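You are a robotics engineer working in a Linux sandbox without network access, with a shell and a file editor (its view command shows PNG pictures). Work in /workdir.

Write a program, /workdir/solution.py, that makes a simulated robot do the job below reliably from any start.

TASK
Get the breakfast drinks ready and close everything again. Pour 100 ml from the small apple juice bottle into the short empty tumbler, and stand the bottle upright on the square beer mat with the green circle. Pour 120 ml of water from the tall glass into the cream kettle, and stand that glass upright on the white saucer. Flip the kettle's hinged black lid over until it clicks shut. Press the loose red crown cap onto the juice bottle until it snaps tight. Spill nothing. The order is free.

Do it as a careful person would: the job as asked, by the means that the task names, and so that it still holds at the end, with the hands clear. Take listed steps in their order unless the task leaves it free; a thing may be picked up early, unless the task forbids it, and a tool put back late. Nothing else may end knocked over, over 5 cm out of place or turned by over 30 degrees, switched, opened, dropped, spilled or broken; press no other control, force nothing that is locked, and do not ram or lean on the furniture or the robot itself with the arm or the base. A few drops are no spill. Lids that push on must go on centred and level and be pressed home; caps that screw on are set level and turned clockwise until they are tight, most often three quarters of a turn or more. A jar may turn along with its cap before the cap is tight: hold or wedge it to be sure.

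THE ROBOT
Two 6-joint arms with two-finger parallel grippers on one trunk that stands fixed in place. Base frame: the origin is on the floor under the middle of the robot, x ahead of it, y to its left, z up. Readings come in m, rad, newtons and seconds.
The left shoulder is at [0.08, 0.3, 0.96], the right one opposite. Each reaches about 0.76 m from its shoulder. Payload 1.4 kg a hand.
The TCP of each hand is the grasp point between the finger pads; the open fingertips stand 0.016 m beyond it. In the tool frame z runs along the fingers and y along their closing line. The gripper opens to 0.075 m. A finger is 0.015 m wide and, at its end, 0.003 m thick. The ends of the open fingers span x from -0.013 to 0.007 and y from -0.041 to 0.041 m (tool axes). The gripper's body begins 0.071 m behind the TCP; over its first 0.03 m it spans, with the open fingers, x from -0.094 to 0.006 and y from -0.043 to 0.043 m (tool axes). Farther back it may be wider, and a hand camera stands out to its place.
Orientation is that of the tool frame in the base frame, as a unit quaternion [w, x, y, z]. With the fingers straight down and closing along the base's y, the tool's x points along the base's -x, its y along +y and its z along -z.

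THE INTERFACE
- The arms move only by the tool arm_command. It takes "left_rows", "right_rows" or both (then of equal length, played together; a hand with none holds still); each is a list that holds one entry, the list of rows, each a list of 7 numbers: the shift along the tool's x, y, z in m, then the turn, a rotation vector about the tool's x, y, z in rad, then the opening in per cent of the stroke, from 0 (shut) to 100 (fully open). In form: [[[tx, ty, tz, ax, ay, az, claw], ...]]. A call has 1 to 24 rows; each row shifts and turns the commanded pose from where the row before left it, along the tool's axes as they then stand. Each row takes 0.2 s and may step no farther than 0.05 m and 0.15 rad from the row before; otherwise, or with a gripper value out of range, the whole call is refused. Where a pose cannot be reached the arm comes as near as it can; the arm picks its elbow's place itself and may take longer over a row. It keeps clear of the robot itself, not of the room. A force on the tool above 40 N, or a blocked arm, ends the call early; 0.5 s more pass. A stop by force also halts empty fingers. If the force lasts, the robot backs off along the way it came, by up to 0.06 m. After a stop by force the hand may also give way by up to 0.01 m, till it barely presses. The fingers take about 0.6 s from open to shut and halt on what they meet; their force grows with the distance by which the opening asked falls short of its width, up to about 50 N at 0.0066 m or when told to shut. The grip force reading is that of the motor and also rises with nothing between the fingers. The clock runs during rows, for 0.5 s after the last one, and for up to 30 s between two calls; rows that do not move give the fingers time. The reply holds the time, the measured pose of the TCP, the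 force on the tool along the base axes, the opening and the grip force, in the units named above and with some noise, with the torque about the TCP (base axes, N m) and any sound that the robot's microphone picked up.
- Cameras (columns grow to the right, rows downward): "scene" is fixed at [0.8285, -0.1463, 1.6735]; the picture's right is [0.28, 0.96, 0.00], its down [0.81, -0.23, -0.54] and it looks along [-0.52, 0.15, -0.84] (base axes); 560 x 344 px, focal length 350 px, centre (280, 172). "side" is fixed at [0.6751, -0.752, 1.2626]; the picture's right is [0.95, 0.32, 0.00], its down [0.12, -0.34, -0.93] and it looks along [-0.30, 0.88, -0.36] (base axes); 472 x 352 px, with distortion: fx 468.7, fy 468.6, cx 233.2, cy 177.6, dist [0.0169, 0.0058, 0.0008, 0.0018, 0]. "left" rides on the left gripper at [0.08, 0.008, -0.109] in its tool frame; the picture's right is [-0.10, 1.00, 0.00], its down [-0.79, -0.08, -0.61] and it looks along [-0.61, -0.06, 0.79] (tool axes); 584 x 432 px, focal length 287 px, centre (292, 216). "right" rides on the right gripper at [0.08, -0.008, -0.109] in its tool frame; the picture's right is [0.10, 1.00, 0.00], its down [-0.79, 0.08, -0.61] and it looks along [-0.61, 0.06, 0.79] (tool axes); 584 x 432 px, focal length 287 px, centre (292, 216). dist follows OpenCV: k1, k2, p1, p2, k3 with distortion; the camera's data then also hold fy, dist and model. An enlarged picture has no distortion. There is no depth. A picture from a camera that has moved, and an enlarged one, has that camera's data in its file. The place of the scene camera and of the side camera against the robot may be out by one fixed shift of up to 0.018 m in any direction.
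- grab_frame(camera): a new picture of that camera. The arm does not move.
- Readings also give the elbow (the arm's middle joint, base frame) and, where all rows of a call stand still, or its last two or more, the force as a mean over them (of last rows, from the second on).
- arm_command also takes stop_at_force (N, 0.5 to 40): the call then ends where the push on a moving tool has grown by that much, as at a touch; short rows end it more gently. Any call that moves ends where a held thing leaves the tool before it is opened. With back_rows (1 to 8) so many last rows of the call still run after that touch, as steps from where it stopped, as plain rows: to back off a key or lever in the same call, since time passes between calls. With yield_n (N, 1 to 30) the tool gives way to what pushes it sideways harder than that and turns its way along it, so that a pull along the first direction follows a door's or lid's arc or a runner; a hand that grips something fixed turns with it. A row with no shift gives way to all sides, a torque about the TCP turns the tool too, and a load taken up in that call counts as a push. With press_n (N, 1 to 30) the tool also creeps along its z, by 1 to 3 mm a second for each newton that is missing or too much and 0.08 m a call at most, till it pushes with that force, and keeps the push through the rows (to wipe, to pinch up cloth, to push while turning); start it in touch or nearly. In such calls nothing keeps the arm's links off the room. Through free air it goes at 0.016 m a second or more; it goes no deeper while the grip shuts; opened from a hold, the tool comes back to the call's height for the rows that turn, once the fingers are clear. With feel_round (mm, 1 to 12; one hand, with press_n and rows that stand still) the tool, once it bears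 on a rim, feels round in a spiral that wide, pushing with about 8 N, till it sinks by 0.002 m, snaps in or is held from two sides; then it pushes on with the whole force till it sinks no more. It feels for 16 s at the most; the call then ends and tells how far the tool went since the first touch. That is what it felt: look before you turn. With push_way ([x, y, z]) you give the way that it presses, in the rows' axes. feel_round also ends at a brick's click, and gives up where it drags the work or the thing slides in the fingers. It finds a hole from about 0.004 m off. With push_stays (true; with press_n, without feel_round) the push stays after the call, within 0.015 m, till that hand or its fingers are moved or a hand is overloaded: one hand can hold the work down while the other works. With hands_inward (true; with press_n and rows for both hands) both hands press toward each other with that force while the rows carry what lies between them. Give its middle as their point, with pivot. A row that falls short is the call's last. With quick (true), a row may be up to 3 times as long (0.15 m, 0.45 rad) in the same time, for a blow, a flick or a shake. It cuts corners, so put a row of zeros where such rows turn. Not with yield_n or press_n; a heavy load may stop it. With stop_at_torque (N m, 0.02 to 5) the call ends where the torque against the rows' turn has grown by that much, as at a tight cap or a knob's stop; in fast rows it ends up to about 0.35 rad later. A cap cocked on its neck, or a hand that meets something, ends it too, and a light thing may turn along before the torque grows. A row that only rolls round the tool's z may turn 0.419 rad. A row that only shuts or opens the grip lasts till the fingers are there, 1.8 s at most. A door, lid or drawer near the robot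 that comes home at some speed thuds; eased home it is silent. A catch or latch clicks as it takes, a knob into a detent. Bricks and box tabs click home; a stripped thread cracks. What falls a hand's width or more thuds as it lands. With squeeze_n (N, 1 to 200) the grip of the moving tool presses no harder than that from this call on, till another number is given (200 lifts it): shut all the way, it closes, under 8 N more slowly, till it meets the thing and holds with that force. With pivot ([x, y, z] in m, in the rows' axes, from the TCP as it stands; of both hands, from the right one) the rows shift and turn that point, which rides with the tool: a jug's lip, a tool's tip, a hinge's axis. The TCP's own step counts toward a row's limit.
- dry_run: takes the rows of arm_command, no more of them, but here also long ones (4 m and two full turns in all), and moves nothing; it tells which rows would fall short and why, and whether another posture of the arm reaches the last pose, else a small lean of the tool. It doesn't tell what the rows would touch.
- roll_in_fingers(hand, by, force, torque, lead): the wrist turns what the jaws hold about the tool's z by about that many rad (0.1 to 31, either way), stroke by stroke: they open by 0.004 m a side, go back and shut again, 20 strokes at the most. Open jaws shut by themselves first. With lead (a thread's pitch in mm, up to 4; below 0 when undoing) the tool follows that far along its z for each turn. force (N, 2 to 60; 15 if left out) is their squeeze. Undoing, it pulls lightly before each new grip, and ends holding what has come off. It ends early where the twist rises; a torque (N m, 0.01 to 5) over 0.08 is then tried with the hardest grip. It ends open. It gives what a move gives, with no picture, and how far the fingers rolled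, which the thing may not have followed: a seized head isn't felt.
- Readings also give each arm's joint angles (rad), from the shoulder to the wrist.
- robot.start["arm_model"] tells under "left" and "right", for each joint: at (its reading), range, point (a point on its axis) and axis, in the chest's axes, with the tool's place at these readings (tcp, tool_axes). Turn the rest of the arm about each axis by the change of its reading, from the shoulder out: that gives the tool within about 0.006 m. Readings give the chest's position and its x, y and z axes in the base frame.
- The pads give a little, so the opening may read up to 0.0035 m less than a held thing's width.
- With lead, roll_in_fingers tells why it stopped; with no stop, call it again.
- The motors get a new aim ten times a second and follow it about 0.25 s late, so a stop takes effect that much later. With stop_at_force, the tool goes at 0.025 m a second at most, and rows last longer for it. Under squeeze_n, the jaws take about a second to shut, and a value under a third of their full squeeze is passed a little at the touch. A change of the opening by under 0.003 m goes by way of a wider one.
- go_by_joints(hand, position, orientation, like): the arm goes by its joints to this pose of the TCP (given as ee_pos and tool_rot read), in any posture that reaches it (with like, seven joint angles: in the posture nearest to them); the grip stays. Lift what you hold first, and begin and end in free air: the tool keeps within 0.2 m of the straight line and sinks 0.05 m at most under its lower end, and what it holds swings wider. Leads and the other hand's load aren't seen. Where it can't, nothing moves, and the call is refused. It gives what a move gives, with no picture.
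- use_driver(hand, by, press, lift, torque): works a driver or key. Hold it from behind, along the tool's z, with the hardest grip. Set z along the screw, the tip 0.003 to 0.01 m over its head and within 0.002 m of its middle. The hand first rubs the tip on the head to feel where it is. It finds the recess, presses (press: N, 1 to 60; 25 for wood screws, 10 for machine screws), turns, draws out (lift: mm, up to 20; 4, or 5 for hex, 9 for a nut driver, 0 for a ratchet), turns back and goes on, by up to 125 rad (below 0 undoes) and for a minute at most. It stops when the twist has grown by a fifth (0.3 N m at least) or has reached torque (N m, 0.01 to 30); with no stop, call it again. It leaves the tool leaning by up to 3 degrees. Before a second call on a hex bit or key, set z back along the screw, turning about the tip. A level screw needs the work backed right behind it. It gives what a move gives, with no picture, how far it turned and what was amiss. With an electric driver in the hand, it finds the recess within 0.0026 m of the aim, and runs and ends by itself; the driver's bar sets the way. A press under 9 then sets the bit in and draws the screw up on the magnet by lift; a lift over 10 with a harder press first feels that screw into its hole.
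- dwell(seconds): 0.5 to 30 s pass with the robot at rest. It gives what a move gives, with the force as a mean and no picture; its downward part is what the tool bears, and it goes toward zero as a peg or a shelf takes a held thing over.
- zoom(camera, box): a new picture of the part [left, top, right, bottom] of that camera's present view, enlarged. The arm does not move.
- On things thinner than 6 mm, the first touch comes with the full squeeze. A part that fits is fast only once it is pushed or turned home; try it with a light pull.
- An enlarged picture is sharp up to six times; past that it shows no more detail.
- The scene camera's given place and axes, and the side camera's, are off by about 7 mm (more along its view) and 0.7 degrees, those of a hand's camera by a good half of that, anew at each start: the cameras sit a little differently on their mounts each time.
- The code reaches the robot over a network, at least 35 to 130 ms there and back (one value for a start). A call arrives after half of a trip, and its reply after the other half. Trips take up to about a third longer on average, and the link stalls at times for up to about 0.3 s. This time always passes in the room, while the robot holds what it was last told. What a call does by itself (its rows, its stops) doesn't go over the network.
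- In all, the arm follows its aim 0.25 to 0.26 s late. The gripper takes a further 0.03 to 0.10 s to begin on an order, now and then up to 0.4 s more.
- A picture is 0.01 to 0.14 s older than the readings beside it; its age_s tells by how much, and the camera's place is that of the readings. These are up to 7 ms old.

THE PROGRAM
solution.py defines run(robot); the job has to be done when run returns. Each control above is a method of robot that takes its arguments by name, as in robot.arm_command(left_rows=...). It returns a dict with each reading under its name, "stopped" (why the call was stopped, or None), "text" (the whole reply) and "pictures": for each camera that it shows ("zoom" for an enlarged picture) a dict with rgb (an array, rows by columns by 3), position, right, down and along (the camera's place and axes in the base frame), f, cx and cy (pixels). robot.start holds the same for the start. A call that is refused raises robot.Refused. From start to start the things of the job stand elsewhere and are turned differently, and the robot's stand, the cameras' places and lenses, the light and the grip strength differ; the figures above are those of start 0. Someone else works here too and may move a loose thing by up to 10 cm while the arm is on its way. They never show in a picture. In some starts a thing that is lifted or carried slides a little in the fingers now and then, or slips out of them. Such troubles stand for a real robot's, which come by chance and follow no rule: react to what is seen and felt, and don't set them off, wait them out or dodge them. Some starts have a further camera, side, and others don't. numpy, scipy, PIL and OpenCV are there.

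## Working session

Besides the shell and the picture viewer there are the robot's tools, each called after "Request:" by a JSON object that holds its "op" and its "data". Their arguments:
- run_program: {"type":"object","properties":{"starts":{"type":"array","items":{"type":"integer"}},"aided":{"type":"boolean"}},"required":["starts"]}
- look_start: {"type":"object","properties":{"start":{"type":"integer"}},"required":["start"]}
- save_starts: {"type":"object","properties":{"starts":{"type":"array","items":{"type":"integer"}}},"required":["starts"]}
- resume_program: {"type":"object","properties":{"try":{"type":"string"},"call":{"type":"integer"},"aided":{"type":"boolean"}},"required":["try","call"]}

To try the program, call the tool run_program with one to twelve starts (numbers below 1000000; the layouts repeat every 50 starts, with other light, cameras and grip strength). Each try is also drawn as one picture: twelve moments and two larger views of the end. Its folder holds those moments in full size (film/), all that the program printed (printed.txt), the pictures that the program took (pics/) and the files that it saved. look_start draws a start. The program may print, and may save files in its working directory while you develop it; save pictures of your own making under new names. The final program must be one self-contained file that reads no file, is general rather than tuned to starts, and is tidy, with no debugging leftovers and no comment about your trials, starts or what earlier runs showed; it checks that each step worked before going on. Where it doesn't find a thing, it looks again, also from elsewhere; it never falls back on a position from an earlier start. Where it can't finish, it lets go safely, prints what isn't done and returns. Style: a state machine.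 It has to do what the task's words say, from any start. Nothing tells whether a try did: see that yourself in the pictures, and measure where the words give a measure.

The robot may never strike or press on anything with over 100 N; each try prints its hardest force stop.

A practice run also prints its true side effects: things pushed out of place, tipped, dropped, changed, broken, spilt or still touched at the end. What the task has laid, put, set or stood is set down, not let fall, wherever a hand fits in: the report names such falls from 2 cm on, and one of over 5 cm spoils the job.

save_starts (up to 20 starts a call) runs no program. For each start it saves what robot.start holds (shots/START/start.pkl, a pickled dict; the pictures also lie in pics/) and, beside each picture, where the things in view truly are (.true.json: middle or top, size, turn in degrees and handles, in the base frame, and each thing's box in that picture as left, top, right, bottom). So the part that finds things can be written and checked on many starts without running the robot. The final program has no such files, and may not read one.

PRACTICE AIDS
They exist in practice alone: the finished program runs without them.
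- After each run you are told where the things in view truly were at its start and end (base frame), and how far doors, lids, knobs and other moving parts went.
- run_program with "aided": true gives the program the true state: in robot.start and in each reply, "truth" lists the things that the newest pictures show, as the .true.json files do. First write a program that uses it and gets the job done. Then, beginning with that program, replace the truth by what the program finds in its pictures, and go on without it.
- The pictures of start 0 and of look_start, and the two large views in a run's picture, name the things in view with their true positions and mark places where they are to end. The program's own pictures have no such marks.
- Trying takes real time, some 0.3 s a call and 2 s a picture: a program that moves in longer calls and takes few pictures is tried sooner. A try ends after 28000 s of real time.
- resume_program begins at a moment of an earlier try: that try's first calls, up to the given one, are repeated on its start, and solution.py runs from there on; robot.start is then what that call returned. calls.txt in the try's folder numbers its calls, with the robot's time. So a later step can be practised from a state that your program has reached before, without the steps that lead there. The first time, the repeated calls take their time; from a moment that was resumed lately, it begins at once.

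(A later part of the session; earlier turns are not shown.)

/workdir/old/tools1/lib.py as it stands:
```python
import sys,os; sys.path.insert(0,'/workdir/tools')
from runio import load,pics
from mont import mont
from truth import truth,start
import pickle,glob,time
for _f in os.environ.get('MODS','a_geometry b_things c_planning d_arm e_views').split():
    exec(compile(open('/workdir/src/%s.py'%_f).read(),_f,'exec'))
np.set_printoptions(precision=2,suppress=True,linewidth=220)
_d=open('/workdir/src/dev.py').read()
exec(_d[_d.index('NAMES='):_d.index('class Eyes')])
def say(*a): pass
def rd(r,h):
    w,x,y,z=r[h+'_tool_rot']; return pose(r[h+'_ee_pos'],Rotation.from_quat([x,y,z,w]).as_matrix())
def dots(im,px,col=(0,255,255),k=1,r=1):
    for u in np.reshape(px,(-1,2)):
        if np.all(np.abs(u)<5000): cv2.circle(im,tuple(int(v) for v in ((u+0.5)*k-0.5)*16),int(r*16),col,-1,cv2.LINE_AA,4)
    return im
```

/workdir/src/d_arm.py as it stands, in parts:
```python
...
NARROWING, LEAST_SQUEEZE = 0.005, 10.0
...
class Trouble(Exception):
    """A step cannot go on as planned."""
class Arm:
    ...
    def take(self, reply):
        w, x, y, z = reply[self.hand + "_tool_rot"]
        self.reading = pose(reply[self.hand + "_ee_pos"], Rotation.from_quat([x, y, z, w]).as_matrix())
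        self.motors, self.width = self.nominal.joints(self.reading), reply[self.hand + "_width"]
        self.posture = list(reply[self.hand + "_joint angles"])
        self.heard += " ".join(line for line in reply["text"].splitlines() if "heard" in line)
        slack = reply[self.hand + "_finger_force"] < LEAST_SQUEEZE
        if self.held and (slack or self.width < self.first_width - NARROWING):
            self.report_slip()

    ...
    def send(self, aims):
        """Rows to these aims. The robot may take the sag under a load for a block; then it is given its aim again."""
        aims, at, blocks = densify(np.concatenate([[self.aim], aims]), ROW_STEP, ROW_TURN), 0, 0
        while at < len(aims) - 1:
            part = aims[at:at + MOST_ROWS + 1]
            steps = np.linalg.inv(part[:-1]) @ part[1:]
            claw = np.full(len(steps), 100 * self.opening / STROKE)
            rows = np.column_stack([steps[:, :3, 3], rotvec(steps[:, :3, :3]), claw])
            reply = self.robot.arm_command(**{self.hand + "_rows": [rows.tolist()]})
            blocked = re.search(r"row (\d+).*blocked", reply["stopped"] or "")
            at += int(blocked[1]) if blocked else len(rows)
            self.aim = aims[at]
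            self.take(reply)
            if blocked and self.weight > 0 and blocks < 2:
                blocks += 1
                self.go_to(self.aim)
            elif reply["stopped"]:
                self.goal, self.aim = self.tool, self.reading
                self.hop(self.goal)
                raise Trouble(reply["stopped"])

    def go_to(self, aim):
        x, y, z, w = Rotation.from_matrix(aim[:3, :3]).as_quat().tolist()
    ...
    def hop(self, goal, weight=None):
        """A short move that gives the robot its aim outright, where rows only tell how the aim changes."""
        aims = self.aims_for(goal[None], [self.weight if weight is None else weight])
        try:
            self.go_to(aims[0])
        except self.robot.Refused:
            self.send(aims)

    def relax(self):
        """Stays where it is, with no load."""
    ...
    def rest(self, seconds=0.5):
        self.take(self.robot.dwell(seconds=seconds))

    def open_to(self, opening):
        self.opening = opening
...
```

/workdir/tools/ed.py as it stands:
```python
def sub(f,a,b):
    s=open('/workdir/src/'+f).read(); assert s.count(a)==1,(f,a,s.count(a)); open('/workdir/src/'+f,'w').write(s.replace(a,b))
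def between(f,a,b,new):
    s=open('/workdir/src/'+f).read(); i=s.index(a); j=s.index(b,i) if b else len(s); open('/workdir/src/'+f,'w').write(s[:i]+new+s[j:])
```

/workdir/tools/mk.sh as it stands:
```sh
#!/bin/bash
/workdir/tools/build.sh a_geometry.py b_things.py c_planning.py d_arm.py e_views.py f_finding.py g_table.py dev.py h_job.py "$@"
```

View /workdir/view/m.png

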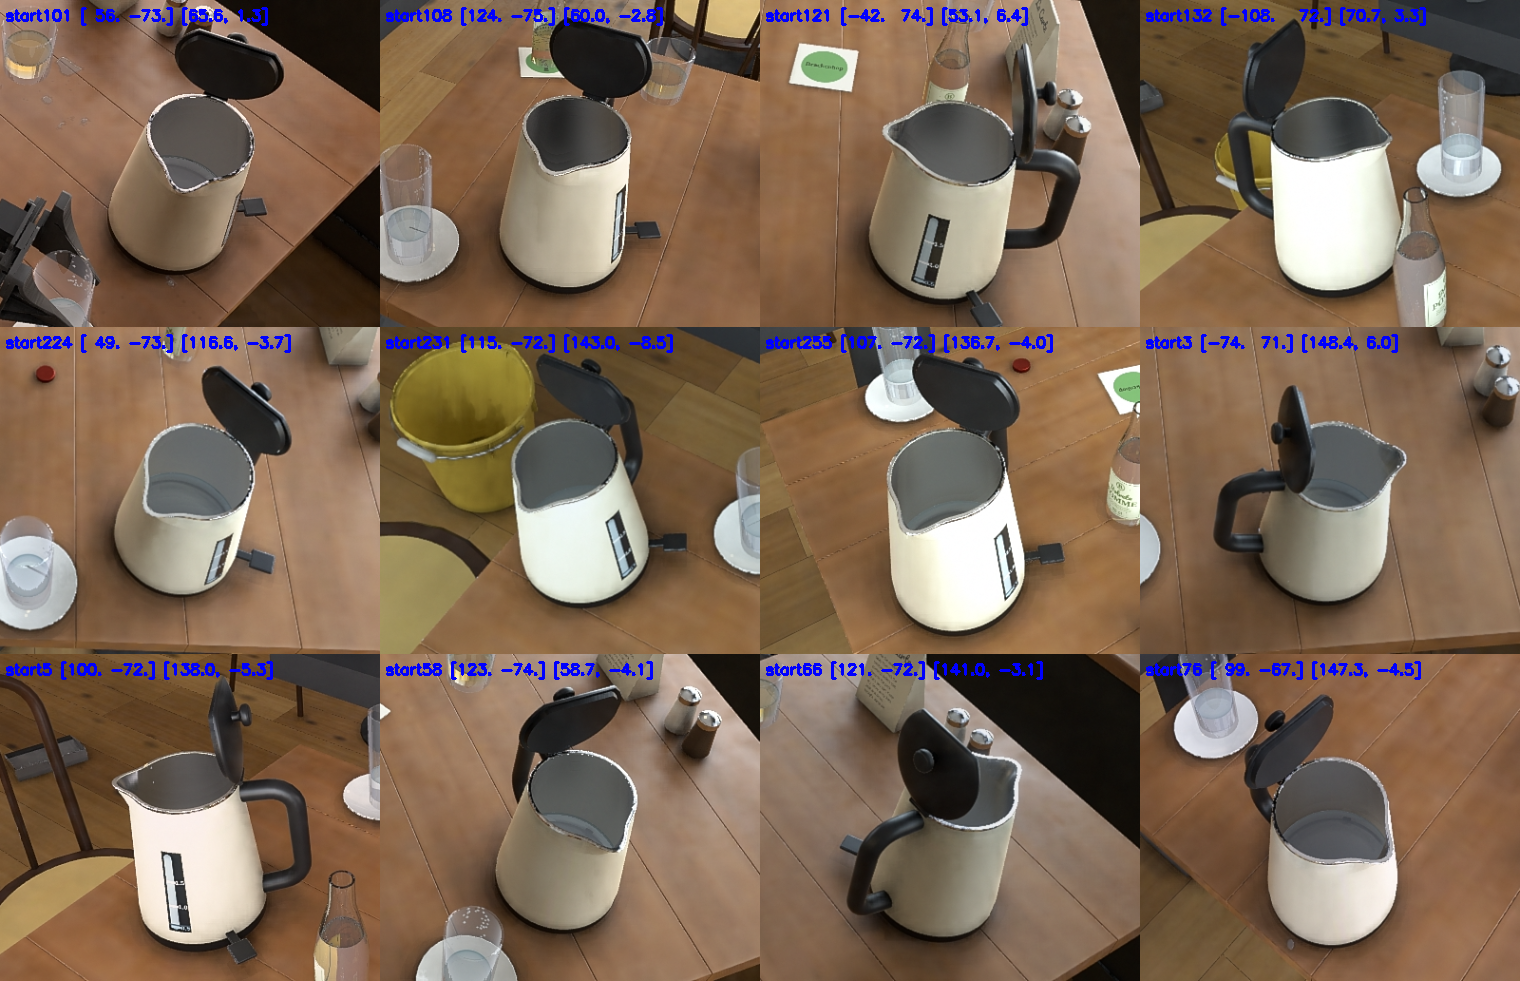

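```bash
cd /workdir && python3 - <<'E'
exec(open('tools/ed.py').read())
sub('d_arm.py','''        self.posture = list(reply[self.hand + "_joint angles"])
''','''        self.posture, self.squeeze = list(reply[self.hand + "_joint angles"]), reply[self.hand + "_finger_force"]
''')
sub('d_arm.py','''        slack = reply[self.hand + "_finger_force"] < LEAST_SQUEEZE
        if self.held and (slack or self.width < self.first_width - NARROWING):
''','''
    def feel_grip(self):
        if self.held and (self.squeeze < LEAST_SQUEEZE or self.width < self.first_width - NARROWING):
''')
sub('d_arm.py','''                raise Trouble(reply["stopped"])
''','''                raise Trouble(reply["stopped"])
        self.feel_grip()
''')
sub('d_arm.py','''        except self.robot.Refused:
            self.send(aims)
''','''        except self.robot.Refused:
            self.send(aims)
        self.feel_grip()
''')
sub('d_arm.py','''        self.take(self.robot.dwell(seconds=seconds))
''','''        self.take(self.robot.dwell(seconds=seconds))
        self.feel_grip()
''')
E
tools/mk.sh; sed -n '/def pour_pulse/,/def read_poured/p' src/h_job.py | grep -v "say("; sed -n '/def recover/,/def finish/p' src/h_job.py | grep -v "say("
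```

```text
    def pour_pulse(self):
        arm, table, drink = self.arm, self.table, self.drink
        raised = drink.ready_tilt - Pour.LOWERING
        if table.confirm(drink.receiver):
            return self.carry_to_receiver
        self.tilt_between(0, raised)
        try:
            if not table.confirm(drink.receiver, needed=False):
                self.tip(raised)
        finally:
            self.tilt_between(raised, 0)
        former_grip = arm.grip
        self.check_grip()
        if drink.unmeasured:
            true_poses = self.pour.vessel_pose(drink.pulse) @ np.linalg.inv(former_grip) @ arm.grip
            drink.pulse = np.arccos(true_poses[:, 2, 2])
            self.measure(looks=0)
        return self.carry_to_stand if drink.unmeasured or not drink.wanting else self.carry_to_receiver

    def tip(self, raised):
        arm, drink = self.arm, self.drink
        steps = round((drink.start_tilt - raised) / rad(4))
        for tool in self.pouring_tools(np.linspace(raised, drink.start_tilt, steps + 1)[1:]):
            arm.hop(tool)
        arm.settle(0.0, 1)
        arm.settle(0.005, 2)
        tool = self.pouring_tools([drink.ready_tilt])[0]
        drink.pulse, drink.pulses = drink.next_pulse(tool), drink.pulses + 1
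        drink.way, drink.tool = self.pour.way, tool
        outflow = drink.outflow(drink.pulse, drink.tilt_error)
        arm.send(arm.aims_for(self.pouring_tools(drink.pulse[1:]), arm.weight - 0.0098 * outflow))

    def read_poured(self, span, least, most):
    def recover(self):
        """Lets go safely of whatever is held, so that its part can be tried again."""
        arm, table = self.arm, self.table
        if arm.held and arm.slipped:
            arm.rest(1.5)
            if arm.width < 0.004 or (arm.held in VESSELS and arm.borne < arm.weight / 2):
                self.let_go(self.source[2])
        for name in sorted(table.doubted) if arm.held else []:
            table.seek(name)
        if arm.held in VESSELS:
            if arm.width < arm.first_width - NARROWING:
                heights, radii = VESSELS[arm.held].outer[:1:-1].T
                slide = np.interp(arm.width / 2 + 0.001, radii, heights) - np.linalg.inv(arm.grip)[2, 3]
                arm.grip = arm.grip @ pose(-slide * UP)
            self.put_back()
        elif arm.held:
            arm.follow([shifted(arm.goal, 0.03 * UP)], speed=0.05, weight=0.0)
            table.travel(arm, shifted(plan_cap(table.space(arm.hand), self.source, arm.grip)[0], 0.05 * UP))
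            arm.way_out = 0.05 * UP
            self.set_down(self.source)
        return self.clear_hands

    def put_back(self):
        """Stands the vessel where it was taken from, or on its stand if there is no way back."""
        place = self.source
        try:
            self.hover_over(place, 2 * LEAST_MERIT)
        except Trouble:
            place = self.table.seat(self.drink.stand)
            self.hover_over(place)
        self.set_down(place)

    def finish(self):
```

Request:
{"op": "run_program", "data": {"starts": [301,303,305,316,321,326,332,302,310,323,328,333]}}

```text
start 301: the program ran to its end; ended at 369 s after 292 calls; force stops 0; side effects: none; picture: runs/066_start301/film.png
truly, at the start (base frame, m): apple juice bottle middle [0.444, 0.188, 0.841], turned -75.0 degrees; whisky tumbler middle [0.571, 0.162, 0.79], turned 123.0 degrees; beer mat middle [0.416, 0.303, 0.747], turned -80.0 degrees; highball glass middle [0.545, 0.047, 0.821], turned -138.0 degrees; kettle middle [0.553, -0.143, 0.844], turned 23.0 degrees; left saucer middle [0.281, -0.187, 0.753], turned -2.0 degrees; kettle lid middle [0.573, -0.134, 1.002], turned to 81.8 degrees (shut 0.0, open 82.0); crown cap middle [0.3, 0.11, 0.75], turned 90.0 degrees; kettle switch middle [0.613, -0.222, 0.768], turned to 0.0 degrees (shut 0.0, open 14.0); table menu middle [0.77, 0.19, 0.816], turned -90.0 degrees
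truly, at the end (base frame, m): apple juice bottle middle [0.415, 0.307, 0.843], turned -70.0 degrees; whisky tumbler middle [0.571, 0.162, 0.79], turned 123.0 degrees; beer mat middle [0.416, 0.303, 0.747], turned -80.0 degrees; highball glass middle [0.281, -0.19, 0.827], turned 162.0 degrees; kettle middle [0.553, -0.143, 0.844], turned 23.0 degrees; left saucer middle [0.281, -0.187, 0.753], turned -2.0 degrees; kettle lid middle [0.527, -0.153, 0.945], turned to -0.0 degrees (shut 0.0, open 82.0); crown cap middle [0.415, 0.307, 0.938], turned 134.0 degrees
truly, parts that move: kettle lid turns from 0 (shut) to 82 (open) degrees: 81.8 at the start, -0 to 81.8 on the way, -0 at the end; kettle switch turns from 0 (shut) to 14 (open) degrees: 0 at the start, 0 to 0 on the way, 0 at the end
All done.
Poured 98 ml of 100 ml into the tumbler.
Poured 122 ml of 120 ml into the kettle.

start 303: the program ran to its end; ended at 491 s after 382 calls; force stops 0; side effects: none; picture: runs/066_start303/film.png
truly, at the start (base frame, m): apple juice bottle middle [0.581, 0.209, 0.841], turned -124.0 degrees; whisky tumbler middle [0.593, 0.385, 0.79], turned -1.0 degrees; beer mat middle [0.383, 0.319, 0.747], turned 109.0 degrees; highball glass middle [0.427, 0.112, 0.821], turned -32.0 degrees; kettle middle [0.544, -0.112, 0.844], turned -176.0 degrees; left saucer middle [0.316, -0.094, 0.753], turned 108.0 degrees; kettle lid middle [0.522, -0.114, 1.002], turned to 81.8 degrees (shut 0.0, open 82.0); crown cap middle [0.35, 0.16, 0.75], turned 90.0 degrees; kettle switch middle [0.514, -0.017, 0.768], turned to 0.0 degrees (shut 0.0, open 14.0); table menu middle [0.82, 0.24, 0.816], turned -90.0 degrees
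truly, at the end (base frame, m): apple juice bottle middle [0.386, 0.322, 0.843], turned -77.0 degrees; whisky tumbler middle [0.593, 0.385, 0.79], turned -1.0 degrees; beer mat middle [0.383, 0.319, 0.747], turned 109.0 degrees; highball glass middle [0.321, -0.087, 0.828], turned 7.0 degrees; kettle middle [0.544, -0.112, 0.844], turned -176.0 degrees; left saucer middle [0.316, -0.094, 0.753], turned 108.0 degrees; kettle lid middle [0.572, -0.111, 0.945], turned to -0.0 degrees (shut 0.0, open 82.0); crown cap middle [0.386, 0.322, 0.938], turned 111.0 degrees
truly, parts that move: kettle lid turns from 0 (shut) to 82 (open) degrees: 81.8 at the start, -0 to 81.8 on the way, -0 at the end; kettle switch turns from 0 (shut) to 14 (open) degrees: 0 at the start, 0 to 0 on the way, 0 at the end
Trouble with the bottle: the bottle slipped in the fingers
All done.
Poured 100 ml of 100 ml into the tumbler.
Poured 123 ml of 120 ml into the kettle.

start 305: the program ran to its end; ended at 365 s after 287 calls; force stops 0; side effects: none; picture: runs/066_start305/film.png
truly, at the start (base frame, m): apple juice bottle middle [0.667, 0.086, 0.841], turned 19.0 degrees; whisky tumbler middle [0.694, 0.211, 0.79], turned -106.0 degrees; beer mat middle [0.486, 0.241, 0.747], turned -104.0 degrees; highball glass middle [0.537, 0.128, 0.821], turned 74.0 degrees; kettle middle [0.621, -0.121, 0.844], turned 128.0 degrees; left saucer middle [0.322, -0.082, 0.753], turned 18.0 degrees; kettle lid middle [0.607, -0.104, 1.002], turned to 81.8 degrees (shut 0.0, open 82.0); crown cap middle [0.35, 0.11, 0.75], turned 90.0 degrees; kettle switch middle [0.683, -0.043, 0.768], turned to 0.0 degrees (shut 0.0, open 14.0); table menu middle [0.82, 0.19, 0.816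], turned -90.0 degrees
truly, at the end (base frame, m): apple juice bottle middle [0.486, 0.242, 0.843], turned 29.0 degrees; whisky tumbler middle [0.694, 0.211, 0.79], turned -106.0 degrees; beer mat middle [0.486, 0.241, 0.747], turned -104.0 degrees; highball glass middle [0.316, -0.078, 0.828], turned 109.0 degrees; kettle middle [0.621, -0.121, 0.844], turned 128.0 degrees; left saucer middle [0.322, -0.082, 0.753], turned 18.0 degrees; kettle lid middle [0.637, -0.144, 0.945], turned to -0.0 degrees (shut 0.0, open 82.0); crown cap middle [0.486, 0.242, 0.938], turned 115.0 degrees
truly, parts that move: kettle lid turns from 0 (shut) to 82 (open) degrees: 81.8 at the start, -0 to 81.8 on the way, -0 at the end; kettle switch turns from 0 (shut) to 14 (open) degrees: 0 at the start, 0 to 0 on the way, 0 at the end
All done.
Poured 97 ml of 100 ml into the tumbler.
Poured 118 ml of 120 ml into the kettle.

start 316: the program ran to its end; ended at 360 s after 286 calls; force stops 0; side effects: none; picture: runs/066_start316/film.png
truly, at the start (base frame, m): apple juice bottle middle [0.628, 0.191, 0.841], turned 27.0 degrees; whisky tumbler middle [0.582, 0.331, 0.79], turned -33.0 degrees; beer mat middle [0.354, 0.312, 0.747], turned 39.0 degrees; highball glass middle [0.432, 0.081, 0.821], turned -136.0 degrees; kettle middle [0.57, -0.066, 0.844], turned 179.0 degrees; left saucer middle [0.277, 0.003, 0.753], turned 40.0 degrees; kettle lid middle [0.548, -0.066, 1.002], turned to 81.8 degrees (shut 0.0, open 82.0); crown cap middle [0.3, 0.16, 0.75], turned 90.0 degrees; kettle switch middle [0.547, 0.031, 0.768], turned to 0.0 degrees (shut 0.0, open 14.0); table menu middle [0.77, 0.24, 0.816], turned -90.0 degrees; salt cellar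 middle [0.79, 0.12, 0.785], turned 90.0 degrees
truly, at the end (base frame, m): apple juice bottle middle [0.356, 0.315, 0.843], turned 77.0 degrees; whisky tumbler middle [0.582, 0.331, 0.79], turned -32.0 degrees; beer mat middle [0.354, 0.312, 0.747], turned 39.0 degrees; highball glass middle [0.272, 0.006, 0.827], turned -111.0 degrees; kettle middle [0.57, -0.066, 0.844], turned 179.0 degrees; left saucer middle [0.277, 0.003, 0.753], turned 40.0 degrees; kettle lid middle [0.598, -0.066, 0.945], turned to -0.0 degrees (shut 0.0, open 82.0); crown cap middle [0.356, 0.315, 0.938], turned -163.0 degrees
truly, parts that move: kettle lid turns from 0 (shut) to 82 (open) degrees: 81.8 at the start, -0 to 81.8 on the way, -0 at the end; kettle switch turns from 0 (shut) to 14 (open) degrees: 0 at the start, 0 to 0 on the way, 0 at the end
All done.
Poured 102 ml of 100 ml into the tumbler.
Poured 120 ml of 120 ml into the kettle.

start 321: the program ran to its end; ended at 379 s after 281 calls; force stops 0; side effects: none; picture: runs/066_start321/film.png
truly, at the start (base frame, m): apple juice bottle middle [0.623, 0.126, 0.841], turned 3.0 degrees; whisky tumbler middle [0.687, 0.368, 0.79], turned 87.0 degrees; beer mat middle [0.455, 0.225, 0.747], turned -6.0 degrees; highball glass middle [0.547, 0.111, 0.821], turned 92.0 degrees; kettle middle [0.63, -0.093, 0.844], turned -4.0 degrees; left saucer middle [0.269, -0.027, 0.753], turned 104.0 degrees; kettle lid middle [0.652, -0.094, 1.002], turned to 81.8 degrees (shut 0.0, open 82.0); crown cap middle [0.3, 0.16, 0.75], turned 90.0 degrees; kettle switch middle [0.647, -0.191, 0.768], turned to 0.0 degrees (shut 0.0, open 14.0); table menu middle [0.77, 0.24, 0.816], turned -90.0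 degrees; salt cellar middle [0.79, 0.12, 0.785], turned 90.0 degrees
truly, at the end (base frame, m): apple juice bottle middle [0.453, 0.221, 0.843], turned -3.0 degrees; whisky tumbler middle [0.687, 0.368, 0.79], turned 87.0 degrees; beer mat middle [0.455, 0.225, 0.747], turned -6.0 degrees; highball glass middle [0.264, -0.021, 0.828], turned 142.0 degrees; kettle middle [0.63, -0.093, 0.844], turned -4.0 degrees; left saucer middle [0.269, -0.027, 0.753], turned 104.0 degrees; kettle lid middle [0.602, -0.091, 0.945], turned to -0.0 degrees (shut 0.0, open 82.0); crown cap middle [0.453, 0.221, 0.938], turned 119.0 degrees
truly, parts that move: kettle lid turns from 0 (shut) to 82 (open) degrees: 81.8 at the start, -0 to 81.8 on the way, -0 at the end; kettle switch turns from 0 (shut) to 14 (open) degrees: 0 at the start, 0 to 0 on the way, 0 at the end
All done.
Poured 103 ml of 100 ml into the tumbler.
Poured 122 ml of 120 ml into the kettle.

start 326: the program ran to its end; ended at 400 s after 315 calls; force stops 0; side effects: none; picture: runs/066_start326/film.png
truly, at the start (base frame, m): apple juice bottle middle [0.446, 0.134, 0.841], turned 3.0 degrees; whisky tumbler middle [0.672, 0.265, 0.79], turned 84.0 degrees; beer mat middle [0.385, 0.263, 0.747], turned 76.0 degrees; highball glass middle [0.308, -0.049, 0.821], turned -128.0 degrees; kettle middle [0.538, -0.239, 0.844], turned 176.0 degrees; left saucer middle [0.288, -0.168, 0.753], turned 92.0 degrees; kettle lid middle [0.516, -0.237, 1.002], turned to 81.8 degrees (shut 0.0, open 82.0); crown cap middle [0.3, 0.06, 0.75], turned 90.0 degrees; kettle switch middle [0.521, -0.14, 0.768], turned to 0.0 degrees (shut 0.0, open 14.0); table menu middle [0.77, 0.14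, 0.816], turned -90.0 degrees
truly, at the end (base frame, m): apple juice bottle middle [0.387, 0.256, 0.843], turned -17.0 degrees; whisky tumbler middle [0.672, 0.265, 0.79], turned 84.0 degrees; beer mat middle [0.385, 0.263, 0.747], turned 76.0 degrees; highball glass middle [0.285, -0.165, 0.827], turned -122.0 degrees; kettle middle [0.538, -0.239, 0.844], turned 176.0 degrees; left saucer middle [0.288, -0.168, 0.753], turned 92.0 degrees; kettle lid middle [0.566, -0.241, 0.945], turned to -0.0 degrees (shut 0.0, open 82.0); crown cap middle [0.387, 0.256, 0.938], turned 158.0 degrees
truly, parts that move: kettle lid turns from 0 (shut) to 82 (open) degrees: 81.8 at the start, -0 to 81.8 on the way, -0 at the end; kettle switch turns from 0 (shut) to 14 (open) degrees: 0 at the start, 0 to 0 on the way, 0 at the end
All done.
Poured 100 ml of 100 ml into the tumbler.
Poured 116 ml of 120 ml into the kettle.

start 332: the program ran to its end; ended at 412 s after 338 calls; force stops 0; side effects: none; picture: runs/066_start332/film.png
truly, at the start (base frame, m): apple juice bottle middle [0.622, -0.028, 0.841], turned -157.0 degrees; whisky tumbler middle [0.567, 0.254, 0.79], turned 147.0 degrees; beer mat middle [0.379, 0.164, 0.747], turned 97.0 degrees; highball glass middle [0.503, 0.076, 0.821], turned -108.0 degrees; kettle middle [0.593, -0.207, 0.844], turned -78.0 degrees; left saucer middle [0.38, -0.13, 0.753], turned -155.0 degrees; kettle lid middle [0.598, -0.228, 1.002], turned to 81.8 degrees (shut 0.0, open 82.0); kettle switch middle [0.503, -0.25, 0.768], turned to 0.0 degrees (shut 0.0, open 14.0); crown cap middle [0.35, 0.06, 0.75], turned 90.0 degrees
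truly, at the end (base frame, m): apple juice bottle middle [0.381, 0.163, 0.843], turned -176.0 degrees; whisky tumbler middle [0.567, 0.254, 0.79], turned 147.0 degrees; beer mat middle [0.379, 0.164, 0.747], turned 96.0 degrees; highball glass middle [0.379, -0.127, 0.827], turned -88.0 degrees; kettle middle [0.593, -0.207, 0.844], turned -78.0 degrees; left saucer middle [0.38, -0.13, 0.753], turned -155.0 degrees; kettle lid middle [0.587, -0.179, 0.945], turned to -0.0 degrees (shut 0.0, open 82.0); crown cap middle [0.381, 0.163, 0.938], turned 135.0 degrees
truly, parts that move: kettle lid turns from 0 (shut) to 82 (open) degrees: 81.8 at the start, -0 to 81.8 on the way, -0 at the end; kettle switch turns from 0 (shut) to 14 (open) degrees: 0 at the start, 0 to 0 on the way, 0 at the end
Trouble with the cap: the cap does not sit well in the fingers
All done.
Poured 102 ml of 100 ml into the tumbler.
Poured 121 ml of 120 ml into the kettle.

start 302: the program ran to its end; ended at 408 s after 304 calls; force stops 0; side effects: none; picture: runs/066_start302/film.png
truly, at the start (base frame, m): apple juice bottle middle [0.693, 0.192, 0.841], turned 73.0 degrees; whisky tumbler middle [0.512, 0.363, 0.79], turned 78.0 degrees; beer mat middle [0.359, 0.298, 0.747], turned -54.0 degrees; highball glass middle [0.482, -0.016, 0.821], turned 136.0 degrees; kettle middle [0.656, -0.026, 0.844], turned 80.0 degrees; left saucer middle [0.33, 0.043, 0.753], turned 162.0 degrees; kettle lid middle [0.659, -0.005, 1.002], turned to 81.8 degrees (shut 0.0, open 82.0); crown cap middle [0.35, 0.16, 0.75], turned 90.0 degrees; table menu middle [0.82, 0.24, 0.816], turned -90.0 degrees
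truly, at the end (base frame, m): apple juice bottle middle [0.356, 0.294, 0.843], turned 37.0 degrees; whisky tumbler middle [0.512, 0.363, 0.79], turned 78.0 degrees; beer mat middle [0.359, 0.298, 0.747], turned -54.0 degrees; highball glass middle [0.329, 0.05, 0.828], turned 166.0 degrees; kettle middle [0.656, -0.026, 0.844], turned 79.0 degrees; left saucer middle [0.33, 0.043, 0.753], turned 162.0 degrees; kettle lid middle [0.65, -0.054, 0.945], turned to -0.0 degrees (shut 0.0, open 82.0); crown cap middle [0.356, 0.294, 0.938], turned 147.0 degrees
truly, parts that move: kettle lid turns from 0 (shut) to 82 (open) degrees: 81.8 at the start, -0 to 81.8 on the way, -0 at the end; kettle switch turns from 0 (shut) to 14 (open) degrees: 0 at the start, 0 to 0 on the way, 0 at the end
All done.
Poured 99 ml of 100 ml into the tumbler.
Poured 119 ml of 120 ml into the kettle.

start 310: the program ran to its end; ended at 371 s after 291 calls; force stops 0; side effects: none; picture: runs/066_start310/film.png
truly, at the start (base frame, m): apple juice bottle middle [0.501, 0.098, 0.841], turned 13.0 degrees; whisky tumbler middle [0.545, 0.238, 0.79], turned 32.0 degrees; beer mat middle [0.347, 0.276, 0.747], turned -132.0 degrees; highball glass middle [0.291, 0.014, 0.821], turned -136.0 degrees; kettle middle [0.61, -0.106, 0.844], turned 1.0 degrees; left saucer middle [0.373, -0.167, 0.753], turned 25.0 degrees; kettle lid middle [0.632, -0.105, 1.002], turned to 81.8 degrees (shut 0.0, open 82.0); crown cap middle [0.3, 0.11, 0.75], turned 90.0 degrees; kettle switch middle [0.636, -0.202, 0.768], turned to 0.0 degrees (shut 0.0, open 14.0); table menu middle [0.77, 0.19, 0.816], turned -90.0 degrees
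truly, at the end (base frame, m): apple juice bottle middle [0.348, 0.278, 0.843], turned 38.0 degrees; whisky tumbler middle [0.545, 0.238, 0.79], turned 32.0 degrees; beer mat middle [0.347, 0.276, 0.747], turned -131.0 degrees; highball glass middle [0.371, -0.169, 0.827], turned -166.0 degrees; kettle middle [0.61, -0.106, 0.844], turned 1.0 degrees; left saucer middle [0.373, -0.167, 0.753], turned 25.0 degrees; kettle lid middle [0.582, -0.105, 0.945], turned to -0.0 degrees (shut 0.0, open 82.0); crown cap middle [0.348, 0.278, 0.938], turned 129.0 degrees
truly, parts that move: kettle lid turns from 0 (shut) to 82 (open) degrees: 81.8 at the start, -0 to 81.8 on the way, -0 at the end; kettle switch turns from 0 (shut) to 14 (open) degrees: 0 at the start, 0 to 0 on the way, 0 at the end
All done.
Poured 103 ml of 100 ml into the tumbler.
Poured 120 ml of 120 ml into the kettle.

start 323: the program ran to its end; ended at 434 s after 322 calls; force stops 0; side effects: none; picture: runs/066_start323/film.png
truly, at the start (base frame, m): apple juice bottle middle [0.568, 0.011, 0.841], turned -124.0 degrees; whisky tumbler middle [0.512, 0.139, 0.79], turned 32.0 degrees; beer mat middle [0.34, 0.195, 0.747], turned 145.0 degrees; highball glass middle [0.448, -0.011, 0.821], turned -50.0 degrees; kettle middle [0.589, -0.194, 0.844], turned 171.0 degrees; left saucer middle [0.334, -0.168, 0.753], turned -100.0 degrees; kettle lid middle [0.567, -0.191, 1.002], turned to 81.8 degrees (shut 0.0, open 82.0); crown cap middle [0.35, 0.06, 0.75], turned 90.0 degrees; kettle switch middle [0.58, -0.095, 0.768], turned to 0.0 degrees (shut 0.0, open 14.0)
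truly, at the end (base frame, m): apple juice bottle middle [0.34, 0.195, 0.843], turned -90.0 degrees; whisky tumbler middle [0.512, 0.139, 0.79], turned 32.0 degrees; beer mat middle [0.34, 0.195, 0.747], turned 145.0 degrees; highball glass middle [0.338, -0.164, 0.827], turned -5.0 degrees; kettle middle [0.589, -0.194, 0.844], turned 171.0 degrees; left saucer middle [0.334, -0.168, 0.753], turned -100.0 degrees; kettle lid middle [0.617, -0.199, 0.945], turned to -0.0 degrees (shut 0.0, open 82.0); crown cap middle [0.34, 0.195, 0.938], turned 110.0 degrees
truly, parts that move: kettle lid turns from 0 (shut) to 82 (open) degrees: 81.8 at the start, -0 to 81.8 on the way, -0 at the end; kettle switch turns from 0 (shut) to 14 (open) degrees: 0 at the start, 0 to 0 on the way, 0 at the end
All done.
Poured 99 ml of 100 ml into the tumbler.
Poured 119 ml of 120 ml into the kettle.

start 328: the program ran to its end; ended at 434 s after 325 calls; force stops 0; side effects: none; picture: runs/066_start328/film.png
truly, at the start (base frame, m): apple juice bottle middle [0.521, 0.141, 0.841], turned 29.0 degrees; whisky tumbler middle [0.631, 0.268, 0.79], turned -142.0 degrees; beer mat middle [0.399, 0.306, 0.747], turned -50.0 degrees; highball glass middle [0.583, 0.047, 0.821], turned 57.0 degrees; kettle middle [0.614, -0.167, 0.844], turned -27.0 degrees; left saucer middle [0.369, -0.099, 0.753], turned -179.0 degrees; kettle lid middle [0.634, -0.176, 1.002], turned to 81.8 degrees (shut 0.0, open 82.0); kettle switch middle [0.592, -0.264, 0.768], turned to 0.0 degrees (shut 0.0, open 14.0); crown cap middle [0.4, 0.11, 0.75], turned 90.0 degrees
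truly, at the end (base frame, m): apple juice bottle middle [0.401, 0.313, 0.843], turned 79.0 degrees; whisky tumbler middle [0.631, 0.268, 0.79], turned -142.0 degrees; beer mat middle [0.399, 0.306, 0.747], turned -50.0 degrees; highball glass middle [0.365, -0.093, 0.828], turned 92.0 degrees; kettle middle [0.614, -0.167, 0.844], turned -27.0 degrees; left saucer middle [0.369, -0.099, 0.753], turned -179.0 degrees; kettle lid middle [0.589, -0.154, 0.945], turned to -0.0 degrees (shut 0.0, open 82.0); crown cap middle [0.401, 0.313, 0.938], turned 120.0 degrees
truly, parts that move: kettle lid turns from 0 (shut) to 82 (open) degrees: 81.8 at the start, -0 to 81.8 on the way, -0 at the end; kettle switch turns from 0 (shut) to 14 (open) degrees: 0 at the start, 0 to 0 on the way, 0 at the end
All done.
Poured 99 ml of 100 ml into the tumbler.
Poured 121 ml of 120 ml into the kettle.

start 333: the program ran to its end; ended at 429 s after 327 calls; force stops 0; side effects: none; picture: runs/066_start333/film.png
truly, at the start (base frame, m): apple juice bottle middle [0.556, 0.184, 0.841], turned -76.0 degrees; whisky tumbler middle [0.712, 0.254, 0.79], turned -2.0 degrees; beer mat middle [0.401, 0.284, 0.747], turned 27.0 degrees; highball glass middle [0.467, 0.015, 0.821], turned 27.0 degrees; kettle middle [0.702, -0.139, 0.844], turned -57.0 degrees; left saucer middle [0.362, -0.16, 0.753], turned -103.0 degrees; kettle lid middle [0.715, -0.157, 1.002], turned to 81.8 degrees (shut 0.0, open 82.0); crown cap middle [0.4, 0.11, 0.75], turned 90.0 degrees; kettle switch middle [0.635, -0.212, 0.768], turned to 0.0 degrees (shut 0.0, open 14.0)
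truly, at the end (base frame, m): apple juice bottle middle [0.409, 0.283, 0.843], turned -38.0 degrees; whisky tumbler middle [0.712, 0.254, 0.79], turned -3.0 degrees; beer mat middle [0.401, 0.284, 0.747], turned 27.0 degrees; highball glass middle [0.359, -0.154, 0.827], turned 57.0 degrees; kettle middle [0.702, -0.139, 0.844], turned -57.0 degrees; left saucer middle [0.362, -0.16, 0.753], turned -103.0 degrees; kettle lid middle [0.687, -0.116, 0.945], turned to -0.0 degrees (shut 0.0, open 82.0); crown cap middle [0.409, 0.283, 0.938], turned 140.0 degrees
truly, parts that move: kettle lid turns from 0 (shut) to 82 (open) degrees: 81.8 at the start, -0 to 81.8 on the way, -0 at the end; kettle switch turns from 0 (shut) to 14 (open) degrees: 0 at the start, 0 to 0 on the way, 0 at the end
All done.
Poured 103 ml of 100 ml into the tumbler.
Poured 116 ml of 120 ml into the kettle.
```

```bash
cd /workdir; for s in 303 332; do echo == $s; grep -B9 -A22 "TROUBLE" runs/066_start$s/out.txt | grep -v "presence" | cut -c1-170; done; grep -h "  slide " runs/066_*/out.txt | awk '{print $3}' | sort -n | tail -8 | tr '\n' ' '; OMP_NUM_THREADS=1 python3 /tmp/k2.py '066_*'; cp view/m.png view/k.png; cat /tmp/t1.py
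```

```text
== 303
[164] STATE carry_to_stand bottle t 250.0
[165]       locate kettle  ['scene'] reach 0.035 moved [0.0, 1.0, 0.0] q 0.56 seen 1.00 err None
[166]       locate glass  ['scene'] reach 0.035 moved [34.4, -9.6, 0.0] q 0.23 seen 0.52 err None
[167]       locate tumbler  ['scene'] reach 0.035 moved [0.0, -2.0, 0.0] q 0.90 seen 0.41 err None
[167]    stand plan [2.2]
[169]       grip bottle  swing -12 slide 0 q 0.58 seen 0.68 err None
[169] TROUBLE Trouble('the bottle slipped in the fingers') 
[169] STATE recover bottle t 254.4
[170]    slipped: width 51.8 borne 3.9 of 3.3 None
[170]    stand plan [-12.2]
[177]    down: tool err [3.2, -1.3, 8.4] true err None
[179] STATE clear_hands bottle t 267.6
[181] STATE choose bottle t 273.6
[181] STATE check_drink bottle t 273.6
[182]       locate kettle  ['scene'] reach 0.035 moved [0.0, 0.4, 0.0] q 0.55 seen 1.00 err None
[183]       locate glass  ['scene'] reach 0.035 moved [-1.4, -1.8, 0.0] q 0.79 seen 1.00 err None
[184]       locate tumbler  ['scene'] reach 0.035 moved [0.0, -1.4, 0.0] q 0.78 seen 1.00 err None
[185]       locate bottle  ['scene'] reach 0.035 moved [0.6, -1.2, 0.0] q 0.72 seen 1.00 err None
[187]       level tumbler  ['scene'] 0.0423 100.7 ml q 0.76 seen 1.00 rival 0.39
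[187]    POURED bottle 100.7 (expected 97.8) error now -0.54
[188]    lookout tumbler left merit -0.13 [0.5519 0.3431 0.9106]
[191]    lookout tumbler left merit -0.24 [0.5511 0.4364 0.9137]
[194]       level tumbler  ['scene', 'left', 'left'] 0.0420 99.7 ml q 0.75 seen 3.00 rival 0.47
[194]    CHECKED bottle 99.7151443335624 was 100.7
[194]    standing off by [232.3] true None
== 332
[272]       press 2 model [0.4, 0.5, 0.2] true cap-mouth None
[273]       press 4 model [0.4, 0.1, 0.2] true cap-mouth None
[274]       press 6 model [0.5, 0.1, 0.3] true cap-mouth None
[275]       press 8 model [1.0, -0.1, -0.8] true cap-mouth None
[276]       press 10 model [1.0, -0.5, -0.5] true cap-mouth None
[277]       press 12 model [1.4, -0.3, -1.5] true cap-mouth None
[278]       press 14 model [1.6, -1.0, -1.8] true cap-mouth None
[279]       press 16 model [1.6, -1.0, -1.8] true cap-mouth None
[282]       cap in hand  [1.8, 1.2, 0.0] q 0.36 grip [-7.1, 2.4, 17.5] err None
[282] TROUBLE Trouble('the cap does not sit well in the fingers') 
[282] STATE recover cap t 356.8
[290]    down: tool err [-0.3, -0.3, 2.2] true err None
[292] STATE clear_hands cap t 369.0
[294] STATE choose cap t 375.2
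[294] STATE take_cap cap t 375.2
[295]       locate kettle  ['scene'] reach 0.035 moved [-0.6, -1.2, 0.0] q 0.79 seen 1.00 err None
[296]       locate tumbler  ['scene'] reach 0.035 moved [-0.6, -0.6, 0.0] q 0.76 seen 1.00 err None
[297]       locate glass  ['scene'] reach 0.035 moved [-0.8, 2.6, 0.0] q 0.74 seen 1.00 err None
[298]       locate bottle  ['scene'] reach 0.035 moved [1.2, -0.8, 0.0] q 0.62 seen 1.00 err None
[299]       locate cap  ['scene'] reach 0.035 moved [-3.0, 0.6, 0.0] q 0.87 seen 1.00 err None
[299]    cap plan left [30.7] pitch 12
[302]       locate cap  ['scene', 'left'] reach 0.035 moved [0.4, 0.0, 0.0] q 0.67 seen 1.83 err None
[305]       locate cap  ['scene', 'left'] reach 0.035 moved [0.6, -0.6, 0.0] q 0.73 seen 1.31 err None
[306]       locate cap  ['left'] reach 0.012 moved [1.2, -0.6, 0.0] q 0.82 seen 1.00 err None
[308]    grasp cap width 0.0285 tool err [-2.0, -0.6, 2.6]
4.5 5.0 5.5 5.5 6.0 6.0 6.0 7.0 exec(open('/workdir/tools/lib.py').read())
from PIL import Image
import glob
ims=[]
for pat in sys.argv[1:]:
  for r in sorted(glob.glob('/workdir/runs/'+pat)):
    run=r.split('/')[-1]
    E=[e for e in dumps(run,'level') if e['name']=='tumbler']
    if not E: continue
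    e=E[-1] if not run.startswith('026') else E[min(1,len(E)-1)]
    v=e['views'][0]; im=cv2.resize(v.rgb[:,100:460],(320,306)); cv2.putText(im,'%s %d'%(run,e['call']),(5,20),0,0.6,(0,0,255),2); ims.append(im)
ims+=[ims[0]*0]*(-len(ims)%5)
Image.fromarray(np.vstack([np.hstack(ims[k:k+5]) for k in range(0,len(ims),5)])).save('/workdir/view/m.png')
```

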